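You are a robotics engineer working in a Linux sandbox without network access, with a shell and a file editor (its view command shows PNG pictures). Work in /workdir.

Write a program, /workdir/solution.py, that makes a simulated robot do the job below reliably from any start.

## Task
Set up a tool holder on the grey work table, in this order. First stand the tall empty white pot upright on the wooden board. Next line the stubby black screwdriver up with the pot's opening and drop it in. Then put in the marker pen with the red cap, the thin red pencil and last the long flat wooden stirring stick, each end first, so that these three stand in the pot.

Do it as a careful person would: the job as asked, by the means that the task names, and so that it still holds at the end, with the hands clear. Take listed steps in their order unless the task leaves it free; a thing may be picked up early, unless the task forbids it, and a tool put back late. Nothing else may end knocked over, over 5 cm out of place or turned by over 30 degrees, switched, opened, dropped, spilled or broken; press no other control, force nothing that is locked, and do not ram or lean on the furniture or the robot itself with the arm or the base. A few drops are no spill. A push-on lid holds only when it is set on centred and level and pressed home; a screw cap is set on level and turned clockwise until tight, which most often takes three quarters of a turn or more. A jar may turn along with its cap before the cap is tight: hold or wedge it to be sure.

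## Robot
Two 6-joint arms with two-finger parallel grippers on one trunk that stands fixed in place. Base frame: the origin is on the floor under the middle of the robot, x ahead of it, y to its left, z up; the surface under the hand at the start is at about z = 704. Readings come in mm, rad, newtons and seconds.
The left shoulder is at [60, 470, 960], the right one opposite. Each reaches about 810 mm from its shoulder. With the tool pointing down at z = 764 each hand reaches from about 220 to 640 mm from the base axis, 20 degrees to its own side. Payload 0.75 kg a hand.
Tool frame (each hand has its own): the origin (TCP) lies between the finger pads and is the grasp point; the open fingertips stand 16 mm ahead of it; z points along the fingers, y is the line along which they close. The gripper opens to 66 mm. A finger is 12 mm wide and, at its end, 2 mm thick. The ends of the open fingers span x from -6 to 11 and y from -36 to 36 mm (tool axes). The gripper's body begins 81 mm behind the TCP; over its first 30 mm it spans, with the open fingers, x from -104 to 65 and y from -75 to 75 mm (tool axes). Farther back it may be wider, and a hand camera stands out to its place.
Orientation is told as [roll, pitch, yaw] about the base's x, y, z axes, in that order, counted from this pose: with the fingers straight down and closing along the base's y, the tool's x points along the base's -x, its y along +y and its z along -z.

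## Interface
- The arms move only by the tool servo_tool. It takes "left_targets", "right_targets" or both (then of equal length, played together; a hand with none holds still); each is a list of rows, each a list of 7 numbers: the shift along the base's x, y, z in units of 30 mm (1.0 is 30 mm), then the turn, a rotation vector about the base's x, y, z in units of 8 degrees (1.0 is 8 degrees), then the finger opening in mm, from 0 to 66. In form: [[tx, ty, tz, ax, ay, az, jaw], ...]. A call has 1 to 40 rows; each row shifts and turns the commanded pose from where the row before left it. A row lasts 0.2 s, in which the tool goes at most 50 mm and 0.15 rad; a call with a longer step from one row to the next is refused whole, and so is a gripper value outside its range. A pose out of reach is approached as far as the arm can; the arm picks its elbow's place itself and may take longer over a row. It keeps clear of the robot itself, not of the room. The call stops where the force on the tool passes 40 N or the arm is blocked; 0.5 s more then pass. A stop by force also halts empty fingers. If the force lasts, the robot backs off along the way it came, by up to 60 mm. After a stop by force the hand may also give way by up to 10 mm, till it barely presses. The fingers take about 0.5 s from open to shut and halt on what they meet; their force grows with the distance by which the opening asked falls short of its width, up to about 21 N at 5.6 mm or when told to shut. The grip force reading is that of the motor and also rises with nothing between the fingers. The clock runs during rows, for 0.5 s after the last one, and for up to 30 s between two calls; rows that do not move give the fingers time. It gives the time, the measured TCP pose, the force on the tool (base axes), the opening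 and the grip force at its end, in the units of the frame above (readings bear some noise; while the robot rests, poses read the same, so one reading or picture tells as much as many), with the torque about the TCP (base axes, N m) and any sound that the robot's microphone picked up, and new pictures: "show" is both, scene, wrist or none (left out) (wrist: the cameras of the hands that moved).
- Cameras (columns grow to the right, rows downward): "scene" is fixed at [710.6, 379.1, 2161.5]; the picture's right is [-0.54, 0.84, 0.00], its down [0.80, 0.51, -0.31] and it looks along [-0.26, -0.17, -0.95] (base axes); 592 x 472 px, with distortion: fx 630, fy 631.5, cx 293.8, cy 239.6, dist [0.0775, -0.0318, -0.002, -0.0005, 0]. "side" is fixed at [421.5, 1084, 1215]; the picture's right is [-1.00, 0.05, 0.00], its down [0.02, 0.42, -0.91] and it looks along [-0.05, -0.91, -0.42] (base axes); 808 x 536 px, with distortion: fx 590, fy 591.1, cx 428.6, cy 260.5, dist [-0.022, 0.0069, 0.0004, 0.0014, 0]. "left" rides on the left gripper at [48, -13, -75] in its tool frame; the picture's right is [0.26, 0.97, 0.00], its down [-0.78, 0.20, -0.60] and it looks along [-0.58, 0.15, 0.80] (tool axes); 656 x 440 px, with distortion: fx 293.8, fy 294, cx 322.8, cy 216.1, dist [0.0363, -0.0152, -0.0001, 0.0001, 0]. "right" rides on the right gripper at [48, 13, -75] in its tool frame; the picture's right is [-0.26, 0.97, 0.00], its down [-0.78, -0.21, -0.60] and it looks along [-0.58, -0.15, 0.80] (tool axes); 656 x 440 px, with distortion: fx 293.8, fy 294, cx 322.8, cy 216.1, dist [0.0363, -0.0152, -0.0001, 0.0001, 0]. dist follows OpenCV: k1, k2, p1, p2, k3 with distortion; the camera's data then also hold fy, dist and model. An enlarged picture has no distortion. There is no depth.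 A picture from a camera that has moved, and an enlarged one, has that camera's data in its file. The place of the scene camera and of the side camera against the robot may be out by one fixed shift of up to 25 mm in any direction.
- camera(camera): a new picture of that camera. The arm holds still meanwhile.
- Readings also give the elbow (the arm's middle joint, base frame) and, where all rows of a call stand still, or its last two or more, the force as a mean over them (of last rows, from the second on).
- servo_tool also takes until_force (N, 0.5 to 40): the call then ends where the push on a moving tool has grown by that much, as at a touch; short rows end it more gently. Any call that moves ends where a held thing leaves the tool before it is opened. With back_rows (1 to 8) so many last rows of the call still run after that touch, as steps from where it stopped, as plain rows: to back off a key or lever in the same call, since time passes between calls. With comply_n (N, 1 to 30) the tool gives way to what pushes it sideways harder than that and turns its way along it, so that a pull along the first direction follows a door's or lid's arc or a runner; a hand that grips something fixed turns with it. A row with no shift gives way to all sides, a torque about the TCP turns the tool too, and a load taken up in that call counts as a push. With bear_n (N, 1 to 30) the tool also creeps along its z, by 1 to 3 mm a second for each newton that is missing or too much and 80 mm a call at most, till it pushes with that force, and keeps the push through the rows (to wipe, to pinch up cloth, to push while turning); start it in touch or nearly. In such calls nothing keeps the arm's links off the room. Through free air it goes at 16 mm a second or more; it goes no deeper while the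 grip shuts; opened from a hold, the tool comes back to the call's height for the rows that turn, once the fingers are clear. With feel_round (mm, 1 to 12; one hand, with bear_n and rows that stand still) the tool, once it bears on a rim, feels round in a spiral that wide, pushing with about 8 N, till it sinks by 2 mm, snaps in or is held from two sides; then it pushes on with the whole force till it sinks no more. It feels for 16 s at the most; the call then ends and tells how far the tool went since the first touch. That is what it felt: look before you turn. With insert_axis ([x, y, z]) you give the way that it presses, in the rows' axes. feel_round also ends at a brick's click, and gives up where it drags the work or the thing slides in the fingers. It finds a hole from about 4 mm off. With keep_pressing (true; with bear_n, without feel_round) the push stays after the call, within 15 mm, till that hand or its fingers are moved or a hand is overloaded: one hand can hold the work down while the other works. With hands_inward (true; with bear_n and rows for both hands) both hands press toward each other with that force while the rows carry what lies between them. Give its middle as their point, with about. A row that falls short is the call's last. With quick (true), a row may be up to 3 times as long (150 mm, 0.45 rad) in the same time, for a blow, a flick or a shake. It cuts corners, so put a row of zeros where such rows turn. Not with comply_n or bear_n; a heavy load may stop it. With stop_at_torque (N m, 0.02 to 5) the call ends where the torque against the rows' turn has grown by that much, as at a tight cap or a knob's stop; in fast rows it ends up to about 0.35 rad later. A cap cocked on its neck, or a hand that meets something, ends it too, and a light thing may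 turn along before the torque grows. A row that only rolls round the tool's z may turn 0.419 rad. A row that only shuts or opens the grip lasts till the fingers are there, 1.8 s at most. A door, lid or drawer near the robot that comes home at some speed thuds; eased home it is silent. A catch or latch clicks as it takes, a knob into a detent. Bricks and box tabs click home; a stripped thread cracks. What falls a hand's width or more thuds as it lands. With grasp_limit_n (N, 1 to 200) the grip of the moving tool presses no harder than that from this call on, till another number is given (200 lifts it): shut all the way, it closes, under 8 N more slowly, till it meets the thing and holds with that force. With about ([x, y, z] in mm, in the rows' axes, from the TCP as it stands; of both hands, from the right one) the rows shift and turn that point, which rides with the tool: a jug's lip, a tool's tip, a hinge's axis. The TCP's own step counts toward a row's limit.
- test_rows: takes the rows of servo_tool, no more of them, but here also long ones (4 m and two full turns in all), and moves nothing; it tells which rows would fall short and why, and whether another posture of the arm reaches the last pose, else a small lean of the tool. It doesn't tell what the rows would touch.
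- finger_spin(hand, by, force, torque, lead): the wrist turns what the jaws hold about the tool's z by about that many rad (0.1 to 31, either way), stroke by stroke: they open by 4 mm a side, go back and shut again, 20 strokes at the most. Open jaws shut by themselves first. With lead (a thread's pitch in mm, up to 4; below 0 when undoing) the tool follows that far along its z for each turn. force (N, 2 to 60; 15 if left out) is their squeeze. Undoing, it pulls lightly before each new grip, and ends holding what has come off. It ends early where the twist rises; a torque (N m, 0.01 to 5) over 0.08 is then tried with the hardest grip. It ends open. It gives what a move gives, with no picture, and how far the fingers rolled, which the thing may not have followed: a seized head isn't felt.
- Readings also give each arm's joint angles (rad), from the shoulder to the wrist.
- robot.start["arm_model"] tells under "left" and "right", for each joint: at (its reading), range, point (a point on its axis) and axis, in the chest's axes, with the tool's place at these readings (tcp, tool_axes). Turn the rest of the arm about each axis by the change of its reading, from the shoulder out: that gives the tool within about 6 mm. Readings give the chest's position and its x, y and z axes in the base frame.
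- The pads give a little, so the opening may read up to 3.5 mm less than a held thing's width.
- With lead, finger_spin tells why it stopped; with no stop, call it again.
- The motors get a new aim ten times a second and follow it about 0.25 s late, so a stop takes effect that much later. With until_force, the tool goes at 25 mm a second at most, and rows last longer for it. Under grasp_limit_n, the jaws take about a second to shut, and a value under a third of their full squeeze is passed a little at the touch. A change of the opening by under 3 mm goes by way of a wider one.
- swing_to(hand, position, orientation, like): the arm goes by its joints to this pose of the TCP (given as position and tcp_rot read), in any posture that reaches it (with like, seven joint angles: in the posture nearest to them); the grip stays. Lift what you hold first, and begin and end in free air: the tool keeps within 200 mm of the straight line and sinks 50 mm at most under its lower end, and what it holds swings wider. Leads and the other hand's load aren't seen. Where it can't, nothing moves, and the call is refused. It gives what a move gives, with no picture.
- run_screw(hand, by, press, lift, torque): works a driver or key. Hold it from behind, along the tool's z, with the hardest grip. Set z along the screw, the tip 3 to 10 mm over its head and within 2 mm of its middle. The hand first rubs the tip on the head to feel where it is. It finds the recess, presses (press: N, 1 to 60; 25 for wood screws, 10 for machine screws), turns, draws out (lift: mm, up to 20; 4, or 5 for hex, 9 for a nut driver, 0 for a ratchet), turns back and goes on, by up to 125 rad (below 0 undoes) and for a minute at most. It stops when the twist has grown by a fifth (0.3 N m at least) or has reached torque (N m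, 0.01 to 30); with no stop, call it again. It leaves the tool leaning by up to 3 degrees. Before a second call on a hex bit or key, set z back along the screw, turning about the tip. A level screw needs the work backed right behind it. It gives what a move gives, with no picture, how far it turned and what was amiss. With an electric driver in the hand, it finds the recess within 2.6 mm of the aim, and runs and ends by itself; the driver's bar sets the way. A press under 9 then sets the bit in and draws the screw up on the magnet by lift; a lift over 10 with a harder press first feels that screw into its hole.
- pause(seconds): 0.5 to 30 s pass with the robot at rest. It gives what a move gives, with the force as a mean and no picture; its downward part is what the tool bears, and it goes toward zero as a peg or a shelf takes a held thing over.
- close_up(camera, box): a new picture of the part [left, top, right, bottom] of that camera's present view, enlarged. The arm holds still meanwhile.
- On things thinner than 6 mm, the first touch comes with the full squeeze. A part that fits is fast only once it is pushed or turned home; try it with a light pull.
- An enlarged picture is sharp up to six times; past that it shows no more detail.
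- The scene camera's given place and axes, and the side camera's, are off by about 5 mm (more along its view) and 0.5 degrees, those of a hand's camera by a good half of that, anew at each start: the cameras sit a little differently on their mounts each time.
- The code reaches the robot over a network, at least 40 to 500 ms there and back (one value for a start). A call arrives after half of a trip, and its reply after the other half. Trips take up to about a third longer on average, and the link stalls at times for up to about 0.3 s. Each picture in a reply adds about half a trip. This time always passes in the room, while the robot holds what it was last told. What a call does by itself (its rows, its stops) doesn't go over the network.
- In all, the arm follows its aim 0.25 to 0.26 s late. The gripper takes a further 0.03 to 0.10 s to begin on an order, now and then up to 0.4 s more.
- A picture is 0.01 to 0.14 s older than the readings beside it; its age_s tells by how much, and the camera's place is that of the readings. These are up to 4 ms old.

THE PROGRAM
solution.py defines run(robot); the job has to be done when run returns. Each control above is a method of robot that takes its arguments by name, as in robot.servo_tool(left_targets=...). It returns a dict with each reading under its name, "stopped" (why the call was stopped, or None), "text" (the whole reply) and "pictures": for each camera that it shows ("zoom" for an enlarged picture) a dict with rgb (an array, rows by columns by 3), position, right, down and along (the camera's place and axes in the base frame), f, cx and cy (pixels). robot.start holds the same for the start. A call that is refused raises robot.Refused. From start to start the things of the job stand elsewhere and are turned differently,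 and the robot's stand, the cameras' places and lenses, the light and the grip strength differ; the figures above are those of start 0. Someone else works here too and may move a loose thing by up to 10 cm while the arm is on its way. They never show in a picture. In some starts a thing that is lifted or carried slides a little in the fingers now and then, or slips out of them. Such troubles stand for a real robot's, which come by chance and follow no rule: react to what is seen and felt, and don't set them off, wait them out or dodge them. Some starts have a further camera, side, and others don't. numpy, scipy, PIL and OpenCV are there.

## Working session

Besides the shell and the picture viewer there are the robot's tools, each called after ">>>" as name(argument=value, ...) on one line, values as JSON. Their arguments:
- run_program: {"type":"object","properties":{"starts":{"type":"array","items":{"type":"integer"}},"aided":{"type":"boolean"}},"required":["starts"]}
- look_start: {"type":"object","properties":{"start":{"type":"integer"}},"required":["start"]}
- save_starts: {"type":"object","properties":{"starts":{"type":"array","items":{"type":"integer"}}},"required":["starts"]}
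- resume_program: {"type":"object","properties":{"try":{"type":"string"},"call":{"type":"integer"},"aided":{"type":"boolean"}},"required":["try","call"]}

Start 0 reads:
t: 0.0
left_position: [317.2, 272.8, 1132.2]
left_tcp_rot: [0.005, 0.007, -0.002]
left_ft_force: [0.6, -0.2, -0.3]
left_moment: [-0.03, 0.01, 0.0]
left_gripper_width: 66.2
left_finger_force: 0.1
left_joint angles: [0.654, -0.086, 0.0, 1.428, 0.0, 1.81, 0.651]
left_elbow: [86.2, 448.1, 1265.3]
right_position: [344.1, -82.3, 1019.1]
right_tcp_rot: [-0.011, 0.007, 0.002]
right_ft_force: [-0.2, -0.1, -0.1]
right_moment: [-0.05, 0.05, 0.03]
right_gripper_width: 66.3
right_finger_force: 0.1
right_joint angles: [0.939, 0.449, 0.0, 1.075, 0.0, 1.632, 0.935]
right_elbow: [168.6, -322.8, 1203.5]
chest position: [0.1, 0.1, 960.1]
chest axes: [[1.0, -0.0002, 0.0], [0.0002, 1.0, 0.0], [0.0, 0.0, 1.0]]
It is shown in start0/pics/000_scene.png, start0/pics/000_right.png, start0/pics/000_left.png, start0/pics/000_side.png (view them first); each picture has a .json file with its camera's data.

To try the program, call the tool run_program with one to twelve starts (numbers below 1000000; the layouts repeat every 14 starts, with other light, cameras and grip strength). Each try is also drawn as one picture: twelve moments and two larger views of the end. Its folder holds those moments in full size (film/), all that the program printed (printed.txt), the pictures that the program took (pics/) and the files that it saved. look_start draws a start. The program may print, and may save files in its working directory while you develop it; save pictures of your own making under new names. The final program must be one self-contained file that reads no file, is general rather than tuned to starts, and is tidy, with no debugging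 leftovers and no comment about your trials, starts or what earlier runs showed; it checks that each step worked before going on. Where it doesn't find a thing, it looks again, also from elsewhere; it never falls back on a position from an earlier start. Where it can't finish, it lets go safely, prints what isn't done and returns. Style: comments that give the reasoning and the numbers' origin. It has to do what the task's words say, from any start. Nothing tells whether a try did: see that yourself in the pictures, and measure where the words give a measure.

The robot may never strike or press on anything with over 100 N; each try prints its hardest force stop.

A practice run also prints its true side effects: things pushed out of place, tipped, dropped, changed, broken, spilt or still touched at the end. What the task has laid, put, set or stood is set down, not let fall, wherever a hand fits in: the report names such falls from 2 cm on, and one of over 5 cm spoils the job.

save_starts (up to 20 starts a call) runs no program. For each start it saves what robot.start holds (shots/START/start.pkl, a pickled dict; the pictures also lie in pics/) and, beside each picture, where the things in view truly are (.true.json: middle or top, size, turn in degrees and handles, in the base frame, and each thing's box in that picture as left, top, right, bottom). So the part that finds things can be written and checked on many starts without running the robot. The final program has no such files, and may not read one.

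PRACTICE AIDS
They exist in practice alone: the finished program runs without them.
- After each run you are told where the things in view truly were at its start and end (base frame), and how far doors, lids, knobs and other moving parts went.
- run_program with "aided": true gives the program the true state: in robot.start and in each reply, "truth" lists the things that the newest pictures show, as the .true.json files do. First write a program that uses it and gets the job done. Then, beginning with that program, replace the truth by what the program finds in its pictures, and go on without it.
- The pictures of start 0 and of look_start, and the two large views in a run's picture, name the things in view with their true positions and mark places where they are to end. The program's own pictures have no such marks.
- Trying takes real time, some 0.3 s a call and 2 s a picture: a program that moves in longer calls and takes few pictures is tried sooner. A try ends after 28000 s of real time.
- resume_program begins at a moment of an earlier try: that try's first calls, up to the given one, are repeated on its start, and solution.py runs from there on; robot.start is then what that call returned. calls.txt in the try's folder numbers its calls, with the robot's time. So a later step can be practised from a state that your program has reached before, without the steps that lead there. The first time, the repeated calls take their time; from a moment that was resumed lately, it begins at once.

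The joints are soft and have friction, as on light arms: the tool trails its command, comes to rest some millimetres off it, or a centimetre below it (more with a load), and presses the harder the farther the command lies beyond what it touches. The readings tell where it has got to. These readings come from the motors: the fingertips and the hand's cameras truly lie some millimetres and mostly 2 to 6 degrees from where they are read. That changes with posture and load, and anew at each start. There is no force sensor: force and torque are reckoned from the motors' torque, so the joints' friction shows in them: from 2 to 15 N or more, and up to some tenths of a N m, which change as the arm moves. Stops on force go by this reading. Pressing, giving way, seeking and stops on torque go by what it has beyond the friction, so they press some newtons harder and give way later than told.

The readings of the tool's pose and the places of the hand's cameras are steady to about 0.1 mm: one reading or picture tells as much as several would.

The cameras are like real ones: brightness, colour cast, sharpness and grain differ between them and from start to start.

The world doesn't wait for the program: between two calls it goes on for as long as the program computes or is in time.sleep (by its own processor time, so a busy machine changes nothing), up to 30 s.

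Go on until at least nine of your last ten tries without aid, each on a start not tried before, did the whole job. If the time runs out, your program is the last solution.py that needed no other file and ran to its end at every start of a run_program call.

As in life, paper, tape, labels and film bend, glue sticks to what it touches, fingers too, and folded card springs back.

```bash
cd /workdir; ls -laR . | head -60; cat start0/pics/*.json; nproc; free -g; python3 -c "import cv2, scipy, numpy, sys; print(cv2.__version__, scipy.__version__, numpy.__version__, sys.version)"; pip list 2>/dev/null
```

```text
.:
total 16
drwxr-xr-x  4 agent agent 4096 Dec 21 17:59 .
drwxr-xr-x 22 root  root  4096 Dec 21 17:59 ..
drwxr-xr-x  2 agent agent 4096 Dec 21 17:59 pics
drwxr-xr-x  3 agent agent 4096 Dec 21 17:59 start0

./pics:
total 8
drwxr-xr-x 2 agent agent 4096 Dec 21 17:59 .
drwxr-xr-x 4 agent agent 4096 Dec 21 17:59 ..

./start0:
total 12
drwxr-xr-x 3 agent agent 4096 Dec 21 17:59 .
drwxr-xr-x 4 agent agent 4096 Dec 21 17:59 ..
drwxr-xr-x 2 agent agent 4096 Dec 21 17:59 pics

./start0/pics:
total 1600
drwxr-xr-x 2 agent agent   4096 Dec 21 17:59 .
drwxr-xr-x 3 agent agent   4096 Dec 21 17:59 ..
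-rw-r--r-- 1 agent agent    272 Jan  1  1970 000_left.json
-rw-r--r-- 1 agent agent 366544 Jan  1  1970 000_left.png
-rw-r--r-- 1 agent agent    277 Jan  1  1970 000_right.json
-rw-r--r-- 1 agent agent 354170 Jan  1  1970 000_right.png
-rw-r--r-- 1 agent agent    275 Jan  1  1970 000_scene.json
-rw-r--r-- 1 agent agent 357729 Jan  1  1970 000_scene.png
-rw-r--r-- 1 agent agent    272 Jan  1  1970 000_side.json
-rw-r--r-- 1 agent agent 527637 Jan  1  1970 000_side.png
{"position": [268.8, 259.4, 1206.5], "right": [-0.255, 0.9669, 0.0091], "down": [0.7806, 0.2003, 0.592], "along": [0.5706, 0.158, -0.8058], "f": 293.8, "cx": 322.8, "cy": 216.1, "fy": 294.0, "dist": [0.0363, -0.0152, -0.0001, 0.0001, 0], "model": "radial", "age_s": 0.104}{"position": [296.3, -68.7, 1093.8], "right": [0.2539, 0.9671, -0.0109], "down": [0.7809, -0.1982, 0.5923], "along": [0.5708, -0.1589, -0.8056], "f": 293.8, "cx": 322.8, "cy": 216.1, "fy": 294.0, "dist": [0.0363, -0.0152, -0.0001, 0.0001, 0], "model": "radial", "age_s": 0.112}{"position": [710.6, 379.1, 2161.5], "right": [-0.5387, 0.8425, 0.0], "down": [0.8016, 0.5126, -0.3075], "along": [-0.2591, -0.1657, -0.9515], "f": 630.0, "cx": 293.8, "cy": 239.6, "fy": 631.5, "dist": [0.0775, -0.0318, -0.002, -0.0005, 0], "model": "radial", "age_s": 0.128}{"position": [421.5, 1084.0, 1215.0], "right": [-0.9986, 0.0527, 0.0], "down": [0.022, 0.418, -0.9082], "along": [-0.0478, -0.9069, -0.4185], "f": 590.0, "cx": 428.6, "cy": 260.5, "fy": 591.1, "dist": [-0.022, 0.0069, 0.0004, 0.0014, 0], "model": "radial", "age_s": 0.113}2
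               total        used        free      shared  buff/cache   available
Mem:               3           0           3           0           0           3
Swap:              0           0           0
4.12.0 1.16.1 2.3.5 3.13.15 (main, Aug  5 2026, 12:25:43) [GCC 15.3.0]
```

View /workdir/start0/pics/000_scene.png

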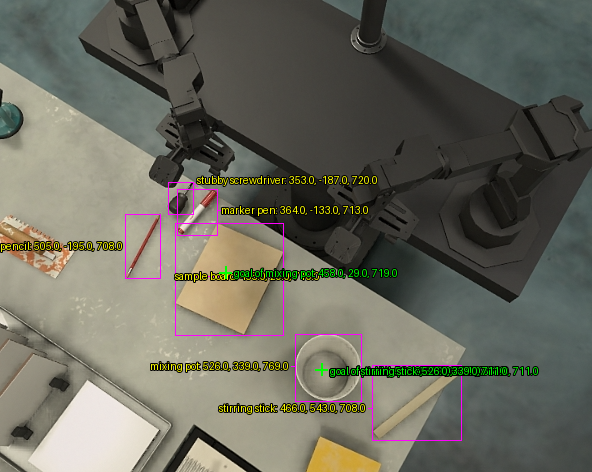

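View /workdir/start0/pics/000_side.png

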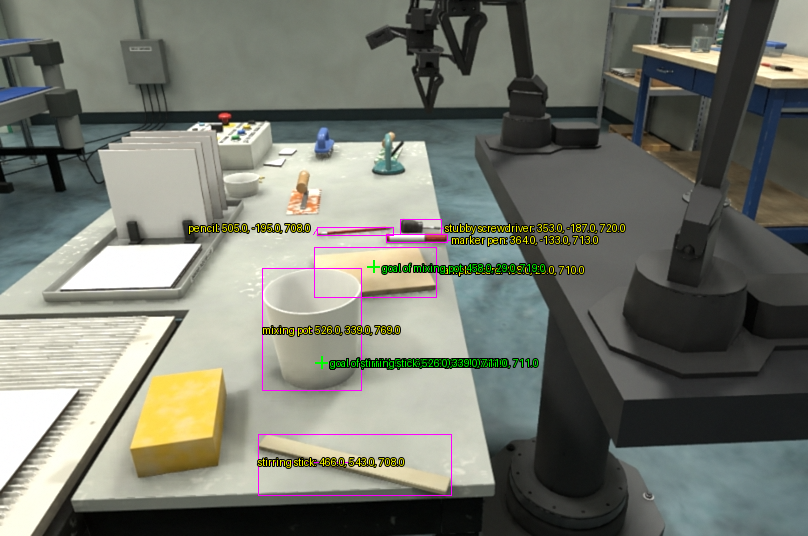

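View /workdir/start0/pics/000_left.png

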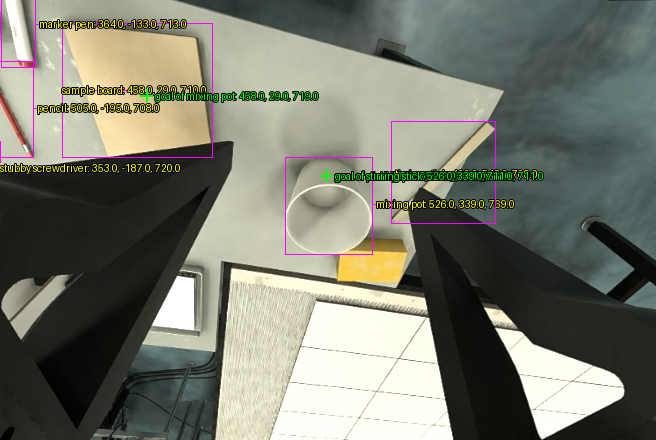

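View /workdir/start0/pics/000_right.png

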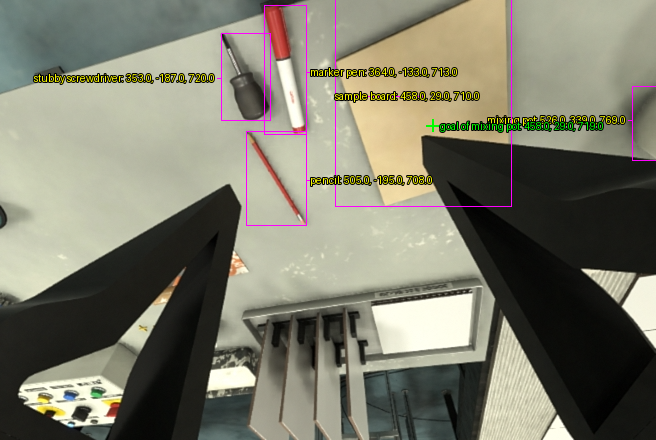

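>>> save_starts(starts=[0,1,2,3,4,5,6,7,8,9,10,11,12,13,14,15,16,17,18,19])

```text
shots/0: start.pkl, pics/000_scene.true.json, pics/000_right.true.json, pics/000_left.true.json, pics/000_side.true.json
shots/1: start.pkl, pics/000_scene.true.json, pics/000_right.true.json, pics/000_left.true.json, pics/000_side.true.json
shots/2: start.pkl, pics/000_scene.true.json, pics/000_right.true.json, pics/000_left.true.json, pics/000_side.true.json
shots/3: start.pkl, pics/000_scene.true.json, pics/000_right.true.json, pics/000_left.true.json, pics/000_side.true.json
shots/4: start.pkl, pics/000_scene.true.json, pics/000_right.true.json, pics/000_left.true.json, pics/000_side.true.json
shots/5: start.pkl, pics/000_scene.true.json, pics/000_right.true.json, pics/000_left.true.json, pics/000_side.true.json
shots/6: start.pkl, pics/000_scene.true.json, pics/000_right.true.json, pics/000_left.true.json, pics/000_side.true.json
shots/7: start.pkl, pics/000_scene.true.json, pics/000_right.true.json, pics/000_left.true.json, pics/000_side.true.json
shots/8: start.pkl, pics/000_scene.true.json, pics/000_right.true.json, pics/000_left.true.json, pics/000_side.true.json
shots/9: start.pkl, pics/000_scene.true.json, pics/000_right.true.json, pics/000_left.true.json, pics/000_side.true.json
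shots/10: start.pkl, pics/000_scene.true.json, pics/000_right.true.json, pics/000_left.true.json, pics/000_side.true.json
shots/11: start.pkl, pics/000_scene.true.json, pics/000_right.true.json, pics/000_left.true.json, pics/000_side.true.json
shots/12: start.pkl, pics/000_scene.true.json, pics/000_right.true.json, pics/000_left.true.json, pics/000_side.true.json
shots/13: start.pkl, pics/000_scene.true.json, pics/000_right.true.json, pics/000_left.true.json, pics/000_side.true.json
shots/14: start.pkl, pics/000_scene.true.json, pics/000_right.true.json, pics/000_left.true.json, pics/000_side.true.json
shots/15: start.pkl, pics/000_scene.true.json, pics/000_right.true.json, pics/000_left.true.json, pics/000_side.true.json
shots/16: start.pkl, pics/000_scene.true.json, pics/000_right.true.json, pics/000_left.true.json, pics/000_side.true.json
shots/17: start.pkl, pics/000_scene.true.json, pics/000_right.true.json, pics/000_left.true.json, pics/000_side.true.json
shots/18: start.pkl, pics/000_scene.true.json, pics/000_right.true.json, pics/000_left.true.json, pics/000_side.true.json
shots/19: start.pkl, pics/000_scene.true.json, pics/000_right.true.json, pics/000_left.true.json, pics/000_side.true.json
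```

```bash
cd /workdir; ls shots/0 shots/*/pics | head -80; cat shots/0/pics/000_scene.true.json; python3 -c "
import pickle
d=pickle.load(open('shots/0/start.pkl','rb'))
for k,v in d.items():
    if k=='pictures':
        for c,p in v.items():
            print(c,{a:(b if a!='rgb' else b.shape) for a,b in p.items()})
    else: print(k,repr(v))
"
```

```text
shots/0:
pics
start.pkl

shots/0/pics:
000_left.json
000_left.png
000_left.true.json
000_right.json
000_right.png
000_right.true.json
000_scene.json
000_scene.png
000_scene.true.json
000_side.json
000_side.png
000_side.true.json

shots/1/pics:
000_left.json
000_left.png
000_left.true.json
000_right.json
000_right.png
000_right.true.json
000_scene.json
000_scene.png
000_scene.true.json
000_side.json
000_side.png
000_side.true.json

shots/10/pics:
000_left.json
000_left.png
000_left.true.json
000_right.json
000_right.png
000_right.true.json
000_scene.json
000_scene.png
000_scene.true.json
000_side.json
000_side.png
000_side.true.json

shots/11/pics:
000_left.json
000_left.png
000_left.true.json
000_right.json
000_right.png
000_right.true.json
000_scene.json
000_scene.png
000_scene.true.json
000_side.json
000_side.png
000_side.true.json

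shots/12/pics:
000_left.json
000_left.png
000_left.true.json
000_right.json
000_right.png
000_right.true.json
000_scene.json
000_scene.png
000_scene.true.json
000_side.json
000_side.png
000_side.true.json

shots/13/pics:
000_left.json
000_left.png
000_left.true.json
000_right.json
000_right.png
{"time_s": 0.0, "things": [{"name": "mixing pot", "centre": [526.0, 339.0, 769.0], "size": [136.0, 133.0, 130.0], "yaw": 16.0, "tilt": 0, "foot_top_z": [704.0, 834.0], "box": [295, 334, 361, 401]}, {"name": "sample board", "centre": [458.0, 29.0, 710.0], "size": [220.0, 180.0, 12.0], "yaw": -172.0, "tilt": 0, "foot_top_z": [704.0, 716.0], "box": [175, 223, 283, 335]}, {"name": "stubby screwdriver", "centre": [353.0, -187.0, 720.0], "size": [95.0, 36.0, 33.0], "yaw": -175.0, "tilt": 0, "foot_top_z": [704.0, 737.0], "handles": [[379.0, -185.0, 720.0]], "box": [168, 182, 193, 214]}, {"name": "marker pen", "centre": [364.0, -133.0, 713.0], "size": [135.0, 20.0, 18.0], "yaw": 176.0, "tilt": 0, "foot_top_z": [704.0, 722.0], "box": [177, 189, 217, 235]}, {"name": "pencil", "centre": [505.0, -195.0, 708.0], "size": [172.0, 8.0, 8.0], "yaw": -170.0, "tilt": 0, "foot_top_z": [704.0, 712.0], "box": [125, 214, 160, 278]}, {"name": "stirring stick", "centre": [466.0, 543.0, 708.0], "size": [240.0, 22.0, 8.0], "yaw": -21.0, "tilt": 0, "foot_top_z": [704.0, 712.0], "box": [372, 365, 461, 440]}]}stopped None
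text 't: 0.0\nleft_position: [317.2, 272.8, 1132.2]\nleft_tcp_rot: [0.005, 0.007, -0.002]\nleft_ft_force: [0.6, -0.2, -0.3]\nleft_moment: [-0.03, 0.01, 0.0]\nleft_gripper_width: 66.2\nleft_finger_force: 0.1\nleft_joint angles: [0.654, -0.086, 0.0, 1.428, 0.0, 1.81, 0.651]\nleft_elbow: [86.2, 448.1, 1265.3]\nright_position: [344.1, -82.3, 1019.1]\nright_tcp_rot: [-0.011, 0.007, 0.002]\nright_ft_force: [-0.2, -0.1, -0.1]\nright_moment: [-0.05, 0.05, 0.03]\nright_gripper_width: 66.3\nright_finger_force: 0.1\nright_joint angles: [0.939, 0.449, 0.0, 1.075, 0.0, 1.632, 0.935]\nright_elbow: [168.6, -322.8, 1203.5]\nchest position: [0.1, 0.1, 960.1]\nchest axes: [[1.0, -0.0002, 0.0], [0.0002, 1.0, 0.0], [0.0, 0.0, 1.0]]'
t 0.0
left_position [317.2, 272.8, 1132.2]
left_tcp_rot [0.005, 0.007, -0.002]
left_ft_force [0.6, -0.2, -0.3]
left_moment [-0.03, 0.01, 0.0]
left_gripper_width 66.2
left_finger_force 0.1
left_joint angles [0.654, -0.086, 0.0, 1.428, 0.0, 1.81, 0.651]
left_elbow [86.2, 448.1, 1265.3]
right_position [344.1, -82.3, 1019.1]
right_tcp_rot [-0.011, 0.007, 0.002]
right_ft_force [-0.2, -0.1, -0.1]
right_moment [-0.05, 0.05, 0.03]
right_gripper_width 66.3
right_finger_force 0.1
right_joint angles [0.939, 0.449, 0.0, 1.075, 0.0, 1.632, 0.935]
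right_elbow [168.6, -322.8, 1203.5]
chest position [0.1, 0.1, 960.1]
chest axes [[1.0, -0.0002, 0.0], [0.0002, 1.0, 0.0], [0.0, 0.0, 1.0]]
scene {'position': array([ 710.6,  379.1, 2161.5]), 'right': array([-0.5387,  0.8425,  0.    ]), 'down': array([ 0.8016,  0.5126, -0.3075]), 'along': array([-0.2591, -0.1657, -0.9515]), 'f': 630.0, 'cx': 293.8, 'cy': 239.6, 'fy': 631.5, 'dist': array([ 0.0775, -0.0318, -0.002 , -0.0005,  0.    ]), 'model': 'radial', 'age_s': 0.128, 'rgb': (472, 592, 3)}
right {'position': array([ 296.3,  -68.7, 1093.8]), 'right': array([ 0.2539,  0.9671, -0.0109]), 'down': array([ 0.7809, -0.1982,  0.5923]), 'along': array([ 0.5708, -0.1589, -0.8056]), 'f': 293.8, 'cx': 322.8, 'cy': 216.1, 'fy': 294.0, 'dist': array([ 0.0363, -0.0152, -0.0001,  0.0001,  0.    ]), 'model': 'radial', 'age_s': 0.112, 'rgb': (440, 656, 3)}
left {'position': array([ 268.8,  259.4, 1206.5]), 'right': array([-0.255 ,  0.9669,  0.0091]), 'down': array([0.7806, 0.2003, 0.592 ]), 'along': array([ 0.5706,  0.158 , -0.8058]), 'f': 293.8, 'cx': 322.8, 'cy': 216.1, 'fy': 294.0, 'dist': array([ 0.0363, -0.0152, -0.0001,  0.0001,  0.    ]), 'model': 'radial', 'age_s': 0.104, 'rgb': (440, 656, 3)}
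side {'position': array([ 421.5, 1084. , 1215. ]), 'right': array([-0.9986,  0.0527,  0.    ]), 'down': array([ 0.022 ,  0.418 , -0.9082]), 'along': array([-0.0478, -0.9069, -0.4185]), 'f': 590.0, 'cx': 428.6, 'cy': 260.5, 'fy': 591.1, 'dist': array([-0.022 ,  0.0069,  0.0004,  0.0014,  0.    ]), 'model': 'radial', 'age_s': 0.113, 'rgb': (536, 808, 3)}
arm_model {'left': {'at': [0.6538, -0.085, 0.0, 1.42716, 0.00017, 1.80903, 0.65136], 'range': [[-3.05433, 3.05433], [-1.81514, 1.22173], [0.0, 0.0], [0.03491, 3.10669], [-3.05433, 3.05433], [-1.8326, 2.19911], [-3.05433, 3.05433]], 'point': [[60.0, 470.0, -48.0], [60.0, 470.0, 0.0], [60.0, 470.0, 0.0], [86.9, 449.4, 304.0], [241.5, 330.9, 349.3], [318.8, 271.7, 371.9], [318.0, 272.3, 267.2]], 'axis': [[0.0, 0.0, -1.0], [0.6082, 0.7938, 0.0], [0.0, 0.0, 0.0], [0.6082, 0.7938, 0.0], [-0.7731, 0.5924, -0.2265], [0.6082, 0.7938, -0.0001], [0.0079, -0.0059, 1.0]], 'slides': [False, False, False, False, False, False, False], 'tcp': [317.3, 272.8, 172.2], 'tool_axes': [[-1.0, 0.0016, 0.0071], [0.0017, 1.0, 0.0058], [-0.0071, 0.0058, -1.0]]}, 'right': {'at': [0.93846, 0.44855, 0.0, 1.07425, 0.0, 1.63188, 0.93619], 'range': [[-3.05433, 3.05433], [-1.81514, 1.22173], [0.0, 0.0], [0.03491, 3.10669], [-3.05433, 3.05433], [-1.8326, 2.19911], [-3.05433, 3.05433]], 'point': [[60.0, -470.0, -48.1], [60.0, -470.0, 0.0], [60.0, -470.0, 0.0], [168.6, -321.8, 244.5], [286.7, -160.6, 254.1], [345.7, -80.1, 258.9], [344.9, -81.2, 154.1]], 'axis': [[0.0, 0.0, 1.0], [-0.8066, 0.5911, 0.0], [0.0, 0.0, 0.0], [-0.8066, 0.5911, 0.0], [0.5904, 0.8057, 0.0479], [-0.8066, 0.5911, 0.0001], [-0.0079, -0.0107, -0.9999]], 'slides': [False, False, False, False, False, False, False], 'tcp': [344.2, -82.2, 59.1], 'tool_axes': [[-1.0, -0.0014, 0.0071], [-0.0015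, 0.9999, -0.0106], [-0.0071, -0.0107, -0.9999]]}}
```

```bash
cd /workdir; mkdir -p dev; cat > dev/summ.py <<'E'
import pickle,json,glob,os,sys
for s in sorted(int(x) for x in os.listdir('shots')):
    d=pickle.load(open(f'shots/{s}/start.pkl','rb'))
    print('==',s,list(d['pictures']),d['left_position'],d['right_position'],d['left_tcp_rot'],d['right_tcp_rot'],d['chest position'], d['pictures']['scene']['position'],d['pictures']['scene']['rgb'].shape,d['pictures']['scene']['f'], d['pictures']['left']['f'],d['pictures']['left']['rgb'].shape, d['pictures']['side']['position'] if 'side' in d['pictures'] else '')
    T={}
    for f in glob.glob(f'shots/{s}/pics/*.true.json'):
        for t in json.load(open(f))['things']:
            T.setdefault(t['name'],[t,[]])[1].append(f.split('_')[-1].split('.')[0])
    for n in sorted(T):
        t,c=T[n]
        print('   ',n,t['centre'],t['size'],t['yaw'],t['tilt'],t['foot_top_z'],c)
E
python3 dev/summ.py
```

```text
== 0 ['scene', 'right', 'left', 'side'] [317.2, 272.8, 1132.2] [344.1, -82.3, 1019.1] [0.005, 0.007, -0.002] [-0.011, 0.007, 0.002] [0.1, 0.1, 960.1] [ 710.6  379.1 2161.5] (472, 592, 3) 630.0 293.8 (440, 656, 3) [ 421.5 1084.  1215. ]
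    marker pen [364.0, -133.0, 713.0] [135.0, 20.0, 18.0] 176.0 0 [704.0, 722.0] ['side', 'scene', 'right', 'left']
    mixing pot [526.0, 339.0, 769.0] [136.0, 133.0, 130.0] 16.0 0 [704.0, 834.0] ['side', 'scene', 'right', 'left']
    pencil [505.0, -195.0, 708.0] [172.0, 8.0, 8.0] -170.0 0 [704.0, 712.0] ['side', 'scene', 'right', 'left']
    sample board [458.0, 29.0, 710.0] [220.0, 180.0, 12.0] -172.0 0 [704.0, 716.0] ['side', 'scene', 'right', 'left']
    stirring stick [466.0, 543.0, 708.0] [240.0, 22.0, 8.0] -21.0 0 [704.0, 712.0] ['side', 'scene', 'right', 'left']
    stubby screwdriver [353.0, -187.0, 720.0] [95.0, 36.0, 33.0] -175.0 0 [704.0, 737.0] ['side', 'scene', 'right', 'left']
== 1 ['scene', 'right', 'left', 'side'] [361.5, 209.7, 1052.6] [283.4, -63.3, 1086.0] [0.007, 0.011, -0.002] [-0.011, 0.007, 0.0] [0.0, -0.1, 959.9] [ 498.1   63.9 1886.8] (472, 592, 3) 518.7 293.8 (440, 656, 3) [ -39.5  913.8 1238.1]
    marker pen [430.0, -120.0, 713.0] [135.0, 20.0, 18.0] 0.0 0 [704.0, 722.0] ['side', 'scene', 'right', 'left']
    mixing pot [471.0, 279.0, 769.0] [136.0, 133.0, 130.0] -174.0 0 [704.0, 834.0] ['side', 'scene', 'right', 'left']
    pencil [512.0, -280.0, 708.0] [172.0, 8.0, 8.0] -144.0 0 [704.0, 712.0] ['side', 'scene', 'right', 'left']
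    sample board [389.0, 36.0, 710.0] [220.0, 180.0, 12.0] 98.0 0 [704.0, 716.0] ['side', 'scene', 'right', 'left']
    stirring stick [519.0, 475.0, 708.0] [240.0, 22.0, 8.0] 123.0 0 [704.0, 712.0] ['side', 'scene', 'right', 'left']
    stubby screwdriver [377.0, -335.0, 720.0] [95.0, 36.0, 33.0] 61.0 0 [704.0, 737.0] ['side', 'scene', 'right', 'left']
== 2 ['scene', 'right', 'left', 'side'] [306.2, 285.3, 1096.8] [289.6, 21.7, 1020.0] [0.005, 0.005, -0.004] [-0.012, 0.005, 0.0] [-0.2, 0.0, 960.0] [ 457.5   79.5 1869.8] (472, 592, 3) 425.3 293.8 (440, 656, 3) [1014.4  797.9 1212.3]
    marker pen [402.0, -93.0, 713.0] [135.0, 20.0, 18.0] -14.0 0 [704.0, 722.0] ['side', 'scene', 'right', 'left']
    mixing pot [365.0, 486.0, 769.0] [136.0, 133.0, 130.0] 38.0 0 [704.0, 834.0] ['side', 'scene', 'right', 'left']
    pencil [307.0, -186.0, 708.0] [172.0, 8.0, 8.0] 24.0 9 [703.0, 712.0] ['side', 'scene', 'right', 'left']
    sample board [381.0, 100.0, 710.0] [220.0, 180.0, 12.0] 66.0 0 [704.0, 716.0] ['side', 'scene', 'right', 'left']
    stirring stick [393.0, 610.0, 708.0] [240.0, 22.0, 8.0] 2.0 0 [704.0, 712.0] ['side', 'scene', 'right', 'left']
    stubby screwdriver [510.0, -226.0, 720.0] [95.0, 36.0, 33.0] -4.0 0 [704.0, 737.0] ['side', 'scene', 'right', 'left']
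== 3 ['scene', 'right', 'left', 'side'] [333.6, 120.0, 1020.0] [332.9, -119.7, 1020.3] [0.01, 0.007, 0.0] [-0.011, 0.005, 0.004] [-0.0, 0.1, 960.1] [ 410.7  -40.5 2239.5] (472, 592, 3) 563.5 293.8 (440, 656, 3) [1279.3  -45.9 1246.5]
    marker pen [585.0, -186.0, 713.0] [135.0, 20.0, 18.0] 77.0 0 [704.0, 722.0] ['side', 'scene', 'right', 'left']
    mixing pot [403.0, 213.0, 769.0] [136.0, 133.0, 130.0] -82.0 0 [704.0, 834.0] ['side', 'scene', 'right', 'left']
    pencil [427.0, -245.0, 708.0] [172.0, 8.0, 8.0] 144.0 0 [704.0, 712.0] ['side', 'scene', 'right', 'left']
    sample board [415.0, -41.0, 710.0] [220.0, 180.0, 12.0] 17.0 0 [704.0, 716.0] ['side', 'scene', 'right', 'left']
    stirring stick [438.0, 470.0, 708.0] [240.0, 22.0, 8.0] -101.0 0 [704.0, 712.0] ['side', 'scene', 'right', 'left']
    stubby screwdriver [451.0, -349.0, 720.0] [95.0, 36.0, 33.0] -22.0 0 [704.0, 737.0] ['side', 'scene', 'right', 'left']
== 4 ['scene', 'right', 'left', 'side'] [345.5, 78.2, 1019.6] [443.6, -343.1, 1048.1] [0.011, 0.007, -0.002] [-0.005, 0.009, 0.002] [0.2, -0.0, 959.8] [ -23.9 -114.8 1799.4] (472, 592, 3) 509.5 293.8 (440, 656, 3) [ 691.9  738.3 1224.2]
    marker pen [509.0, -245.0, 713.0] [135.0, 20.0, 18.0] 21.0 0 [704.0, 722.0] ['side', 'scene', 'right', 'left']
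    mixing pot [333.0, 179.0, 769.0] [136.0, 133.0, 130.0] -178.0 0 [704.0, 834.0] ['side', 'scene', 'right', 'left']
    notched spreader [600.0, -584.0, 739.0] [207.0, 80.0, 70.0] -86.0 0 [704.0, 774.0] ['side', 'scene', 'right', 'left']
    pencil [476.0, -419.0, 708.0] [172.0, 8.0, 8.0] -69.0 0 [704.0, 712.0] ['side', 'scene', 'right', 'left']
    sample board [381.0, -52.0, 710.0] [220.0, 180.0, 12.0] 147.0 0 [704.0, 716.0] ['side', 'scene', 'right', 'left']
    stirring stick [439.0, 316.0, 708.0] [240.0, 22.0, 8.0] -164.0 0 [704.0, 712.0] ['side', 'scene', 'right', 'left']
    stubby screwdriver [312.0, -480.0, 720.0] [95.0, 36.0, 33.0] -143.0 0 [704.0, 737.0] ['side', 'scene', 'right', 'left']Traceback (most recent call last):
  File "/workdir/dev/summ.py", line 11, in <module>
    print('   ',n,t['centre'],t['size'],t['yaw'],t['tilt'],t['foot_top_z'],c)
                              ~^^^^^^^^
KeyError: 'size'
```

```bash
cd /workdir; cat > dev/mont.py <<'E'
import sys,cv2,numpy as np
def mont(files,out,cols=3,w=640,h=480,labels=None):
    ims=[]
    for i,f in enumerate(files):
        im=cv2.imread(f) if isinstance(f,str) else f
        if im is None: im=np.zeros((h,w,3),np.uint8)
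        s=min(w/im.shape[1],h/im.shape[0])
        im=cv2.resize(im,None,fx=s,fy=s,interpolation=cv2.INTER_AREA if s<1 else cv2.INTER_CUBIC)
        c=np.zeros((h,w,3),np.uint8); c[:min(h,im.shape[0]),:min(w,im.shape[1])]=im[:h,:w]
        lab=labels[i] if labels else (f[-40:] if isinstance(f,str) else str(i))
        cv2.putText(c,lab,(5,15),0,0.5,(0,255,255),1)
        ims.append(c)
    while len(ims)%cols: ims.append(np.zeros((h,w,3),np.uint8))
    cv2.imwrite(out,np.vstack([np.hstack(ims[i:i+cols]) for i in range(0,len(ims),cols)]))
if __name__=='__main__':
    mont(sys.argv[3:],sys.argv[1],int(sys.argv[2]))
E
python3 dev/mont.py /tmp/a.png 3 $(for i in 1 2 3 4 5 6 7 8 9; do echo shots/$i/pics/000_scene.png; done); python3 dev/mont.py /tmp/b.png 3 $(for i in 10 11 12 13 14 15 16 17 18; do echo shots/$i/pics/000_scene.png; done)
```

```text
(no output)
```

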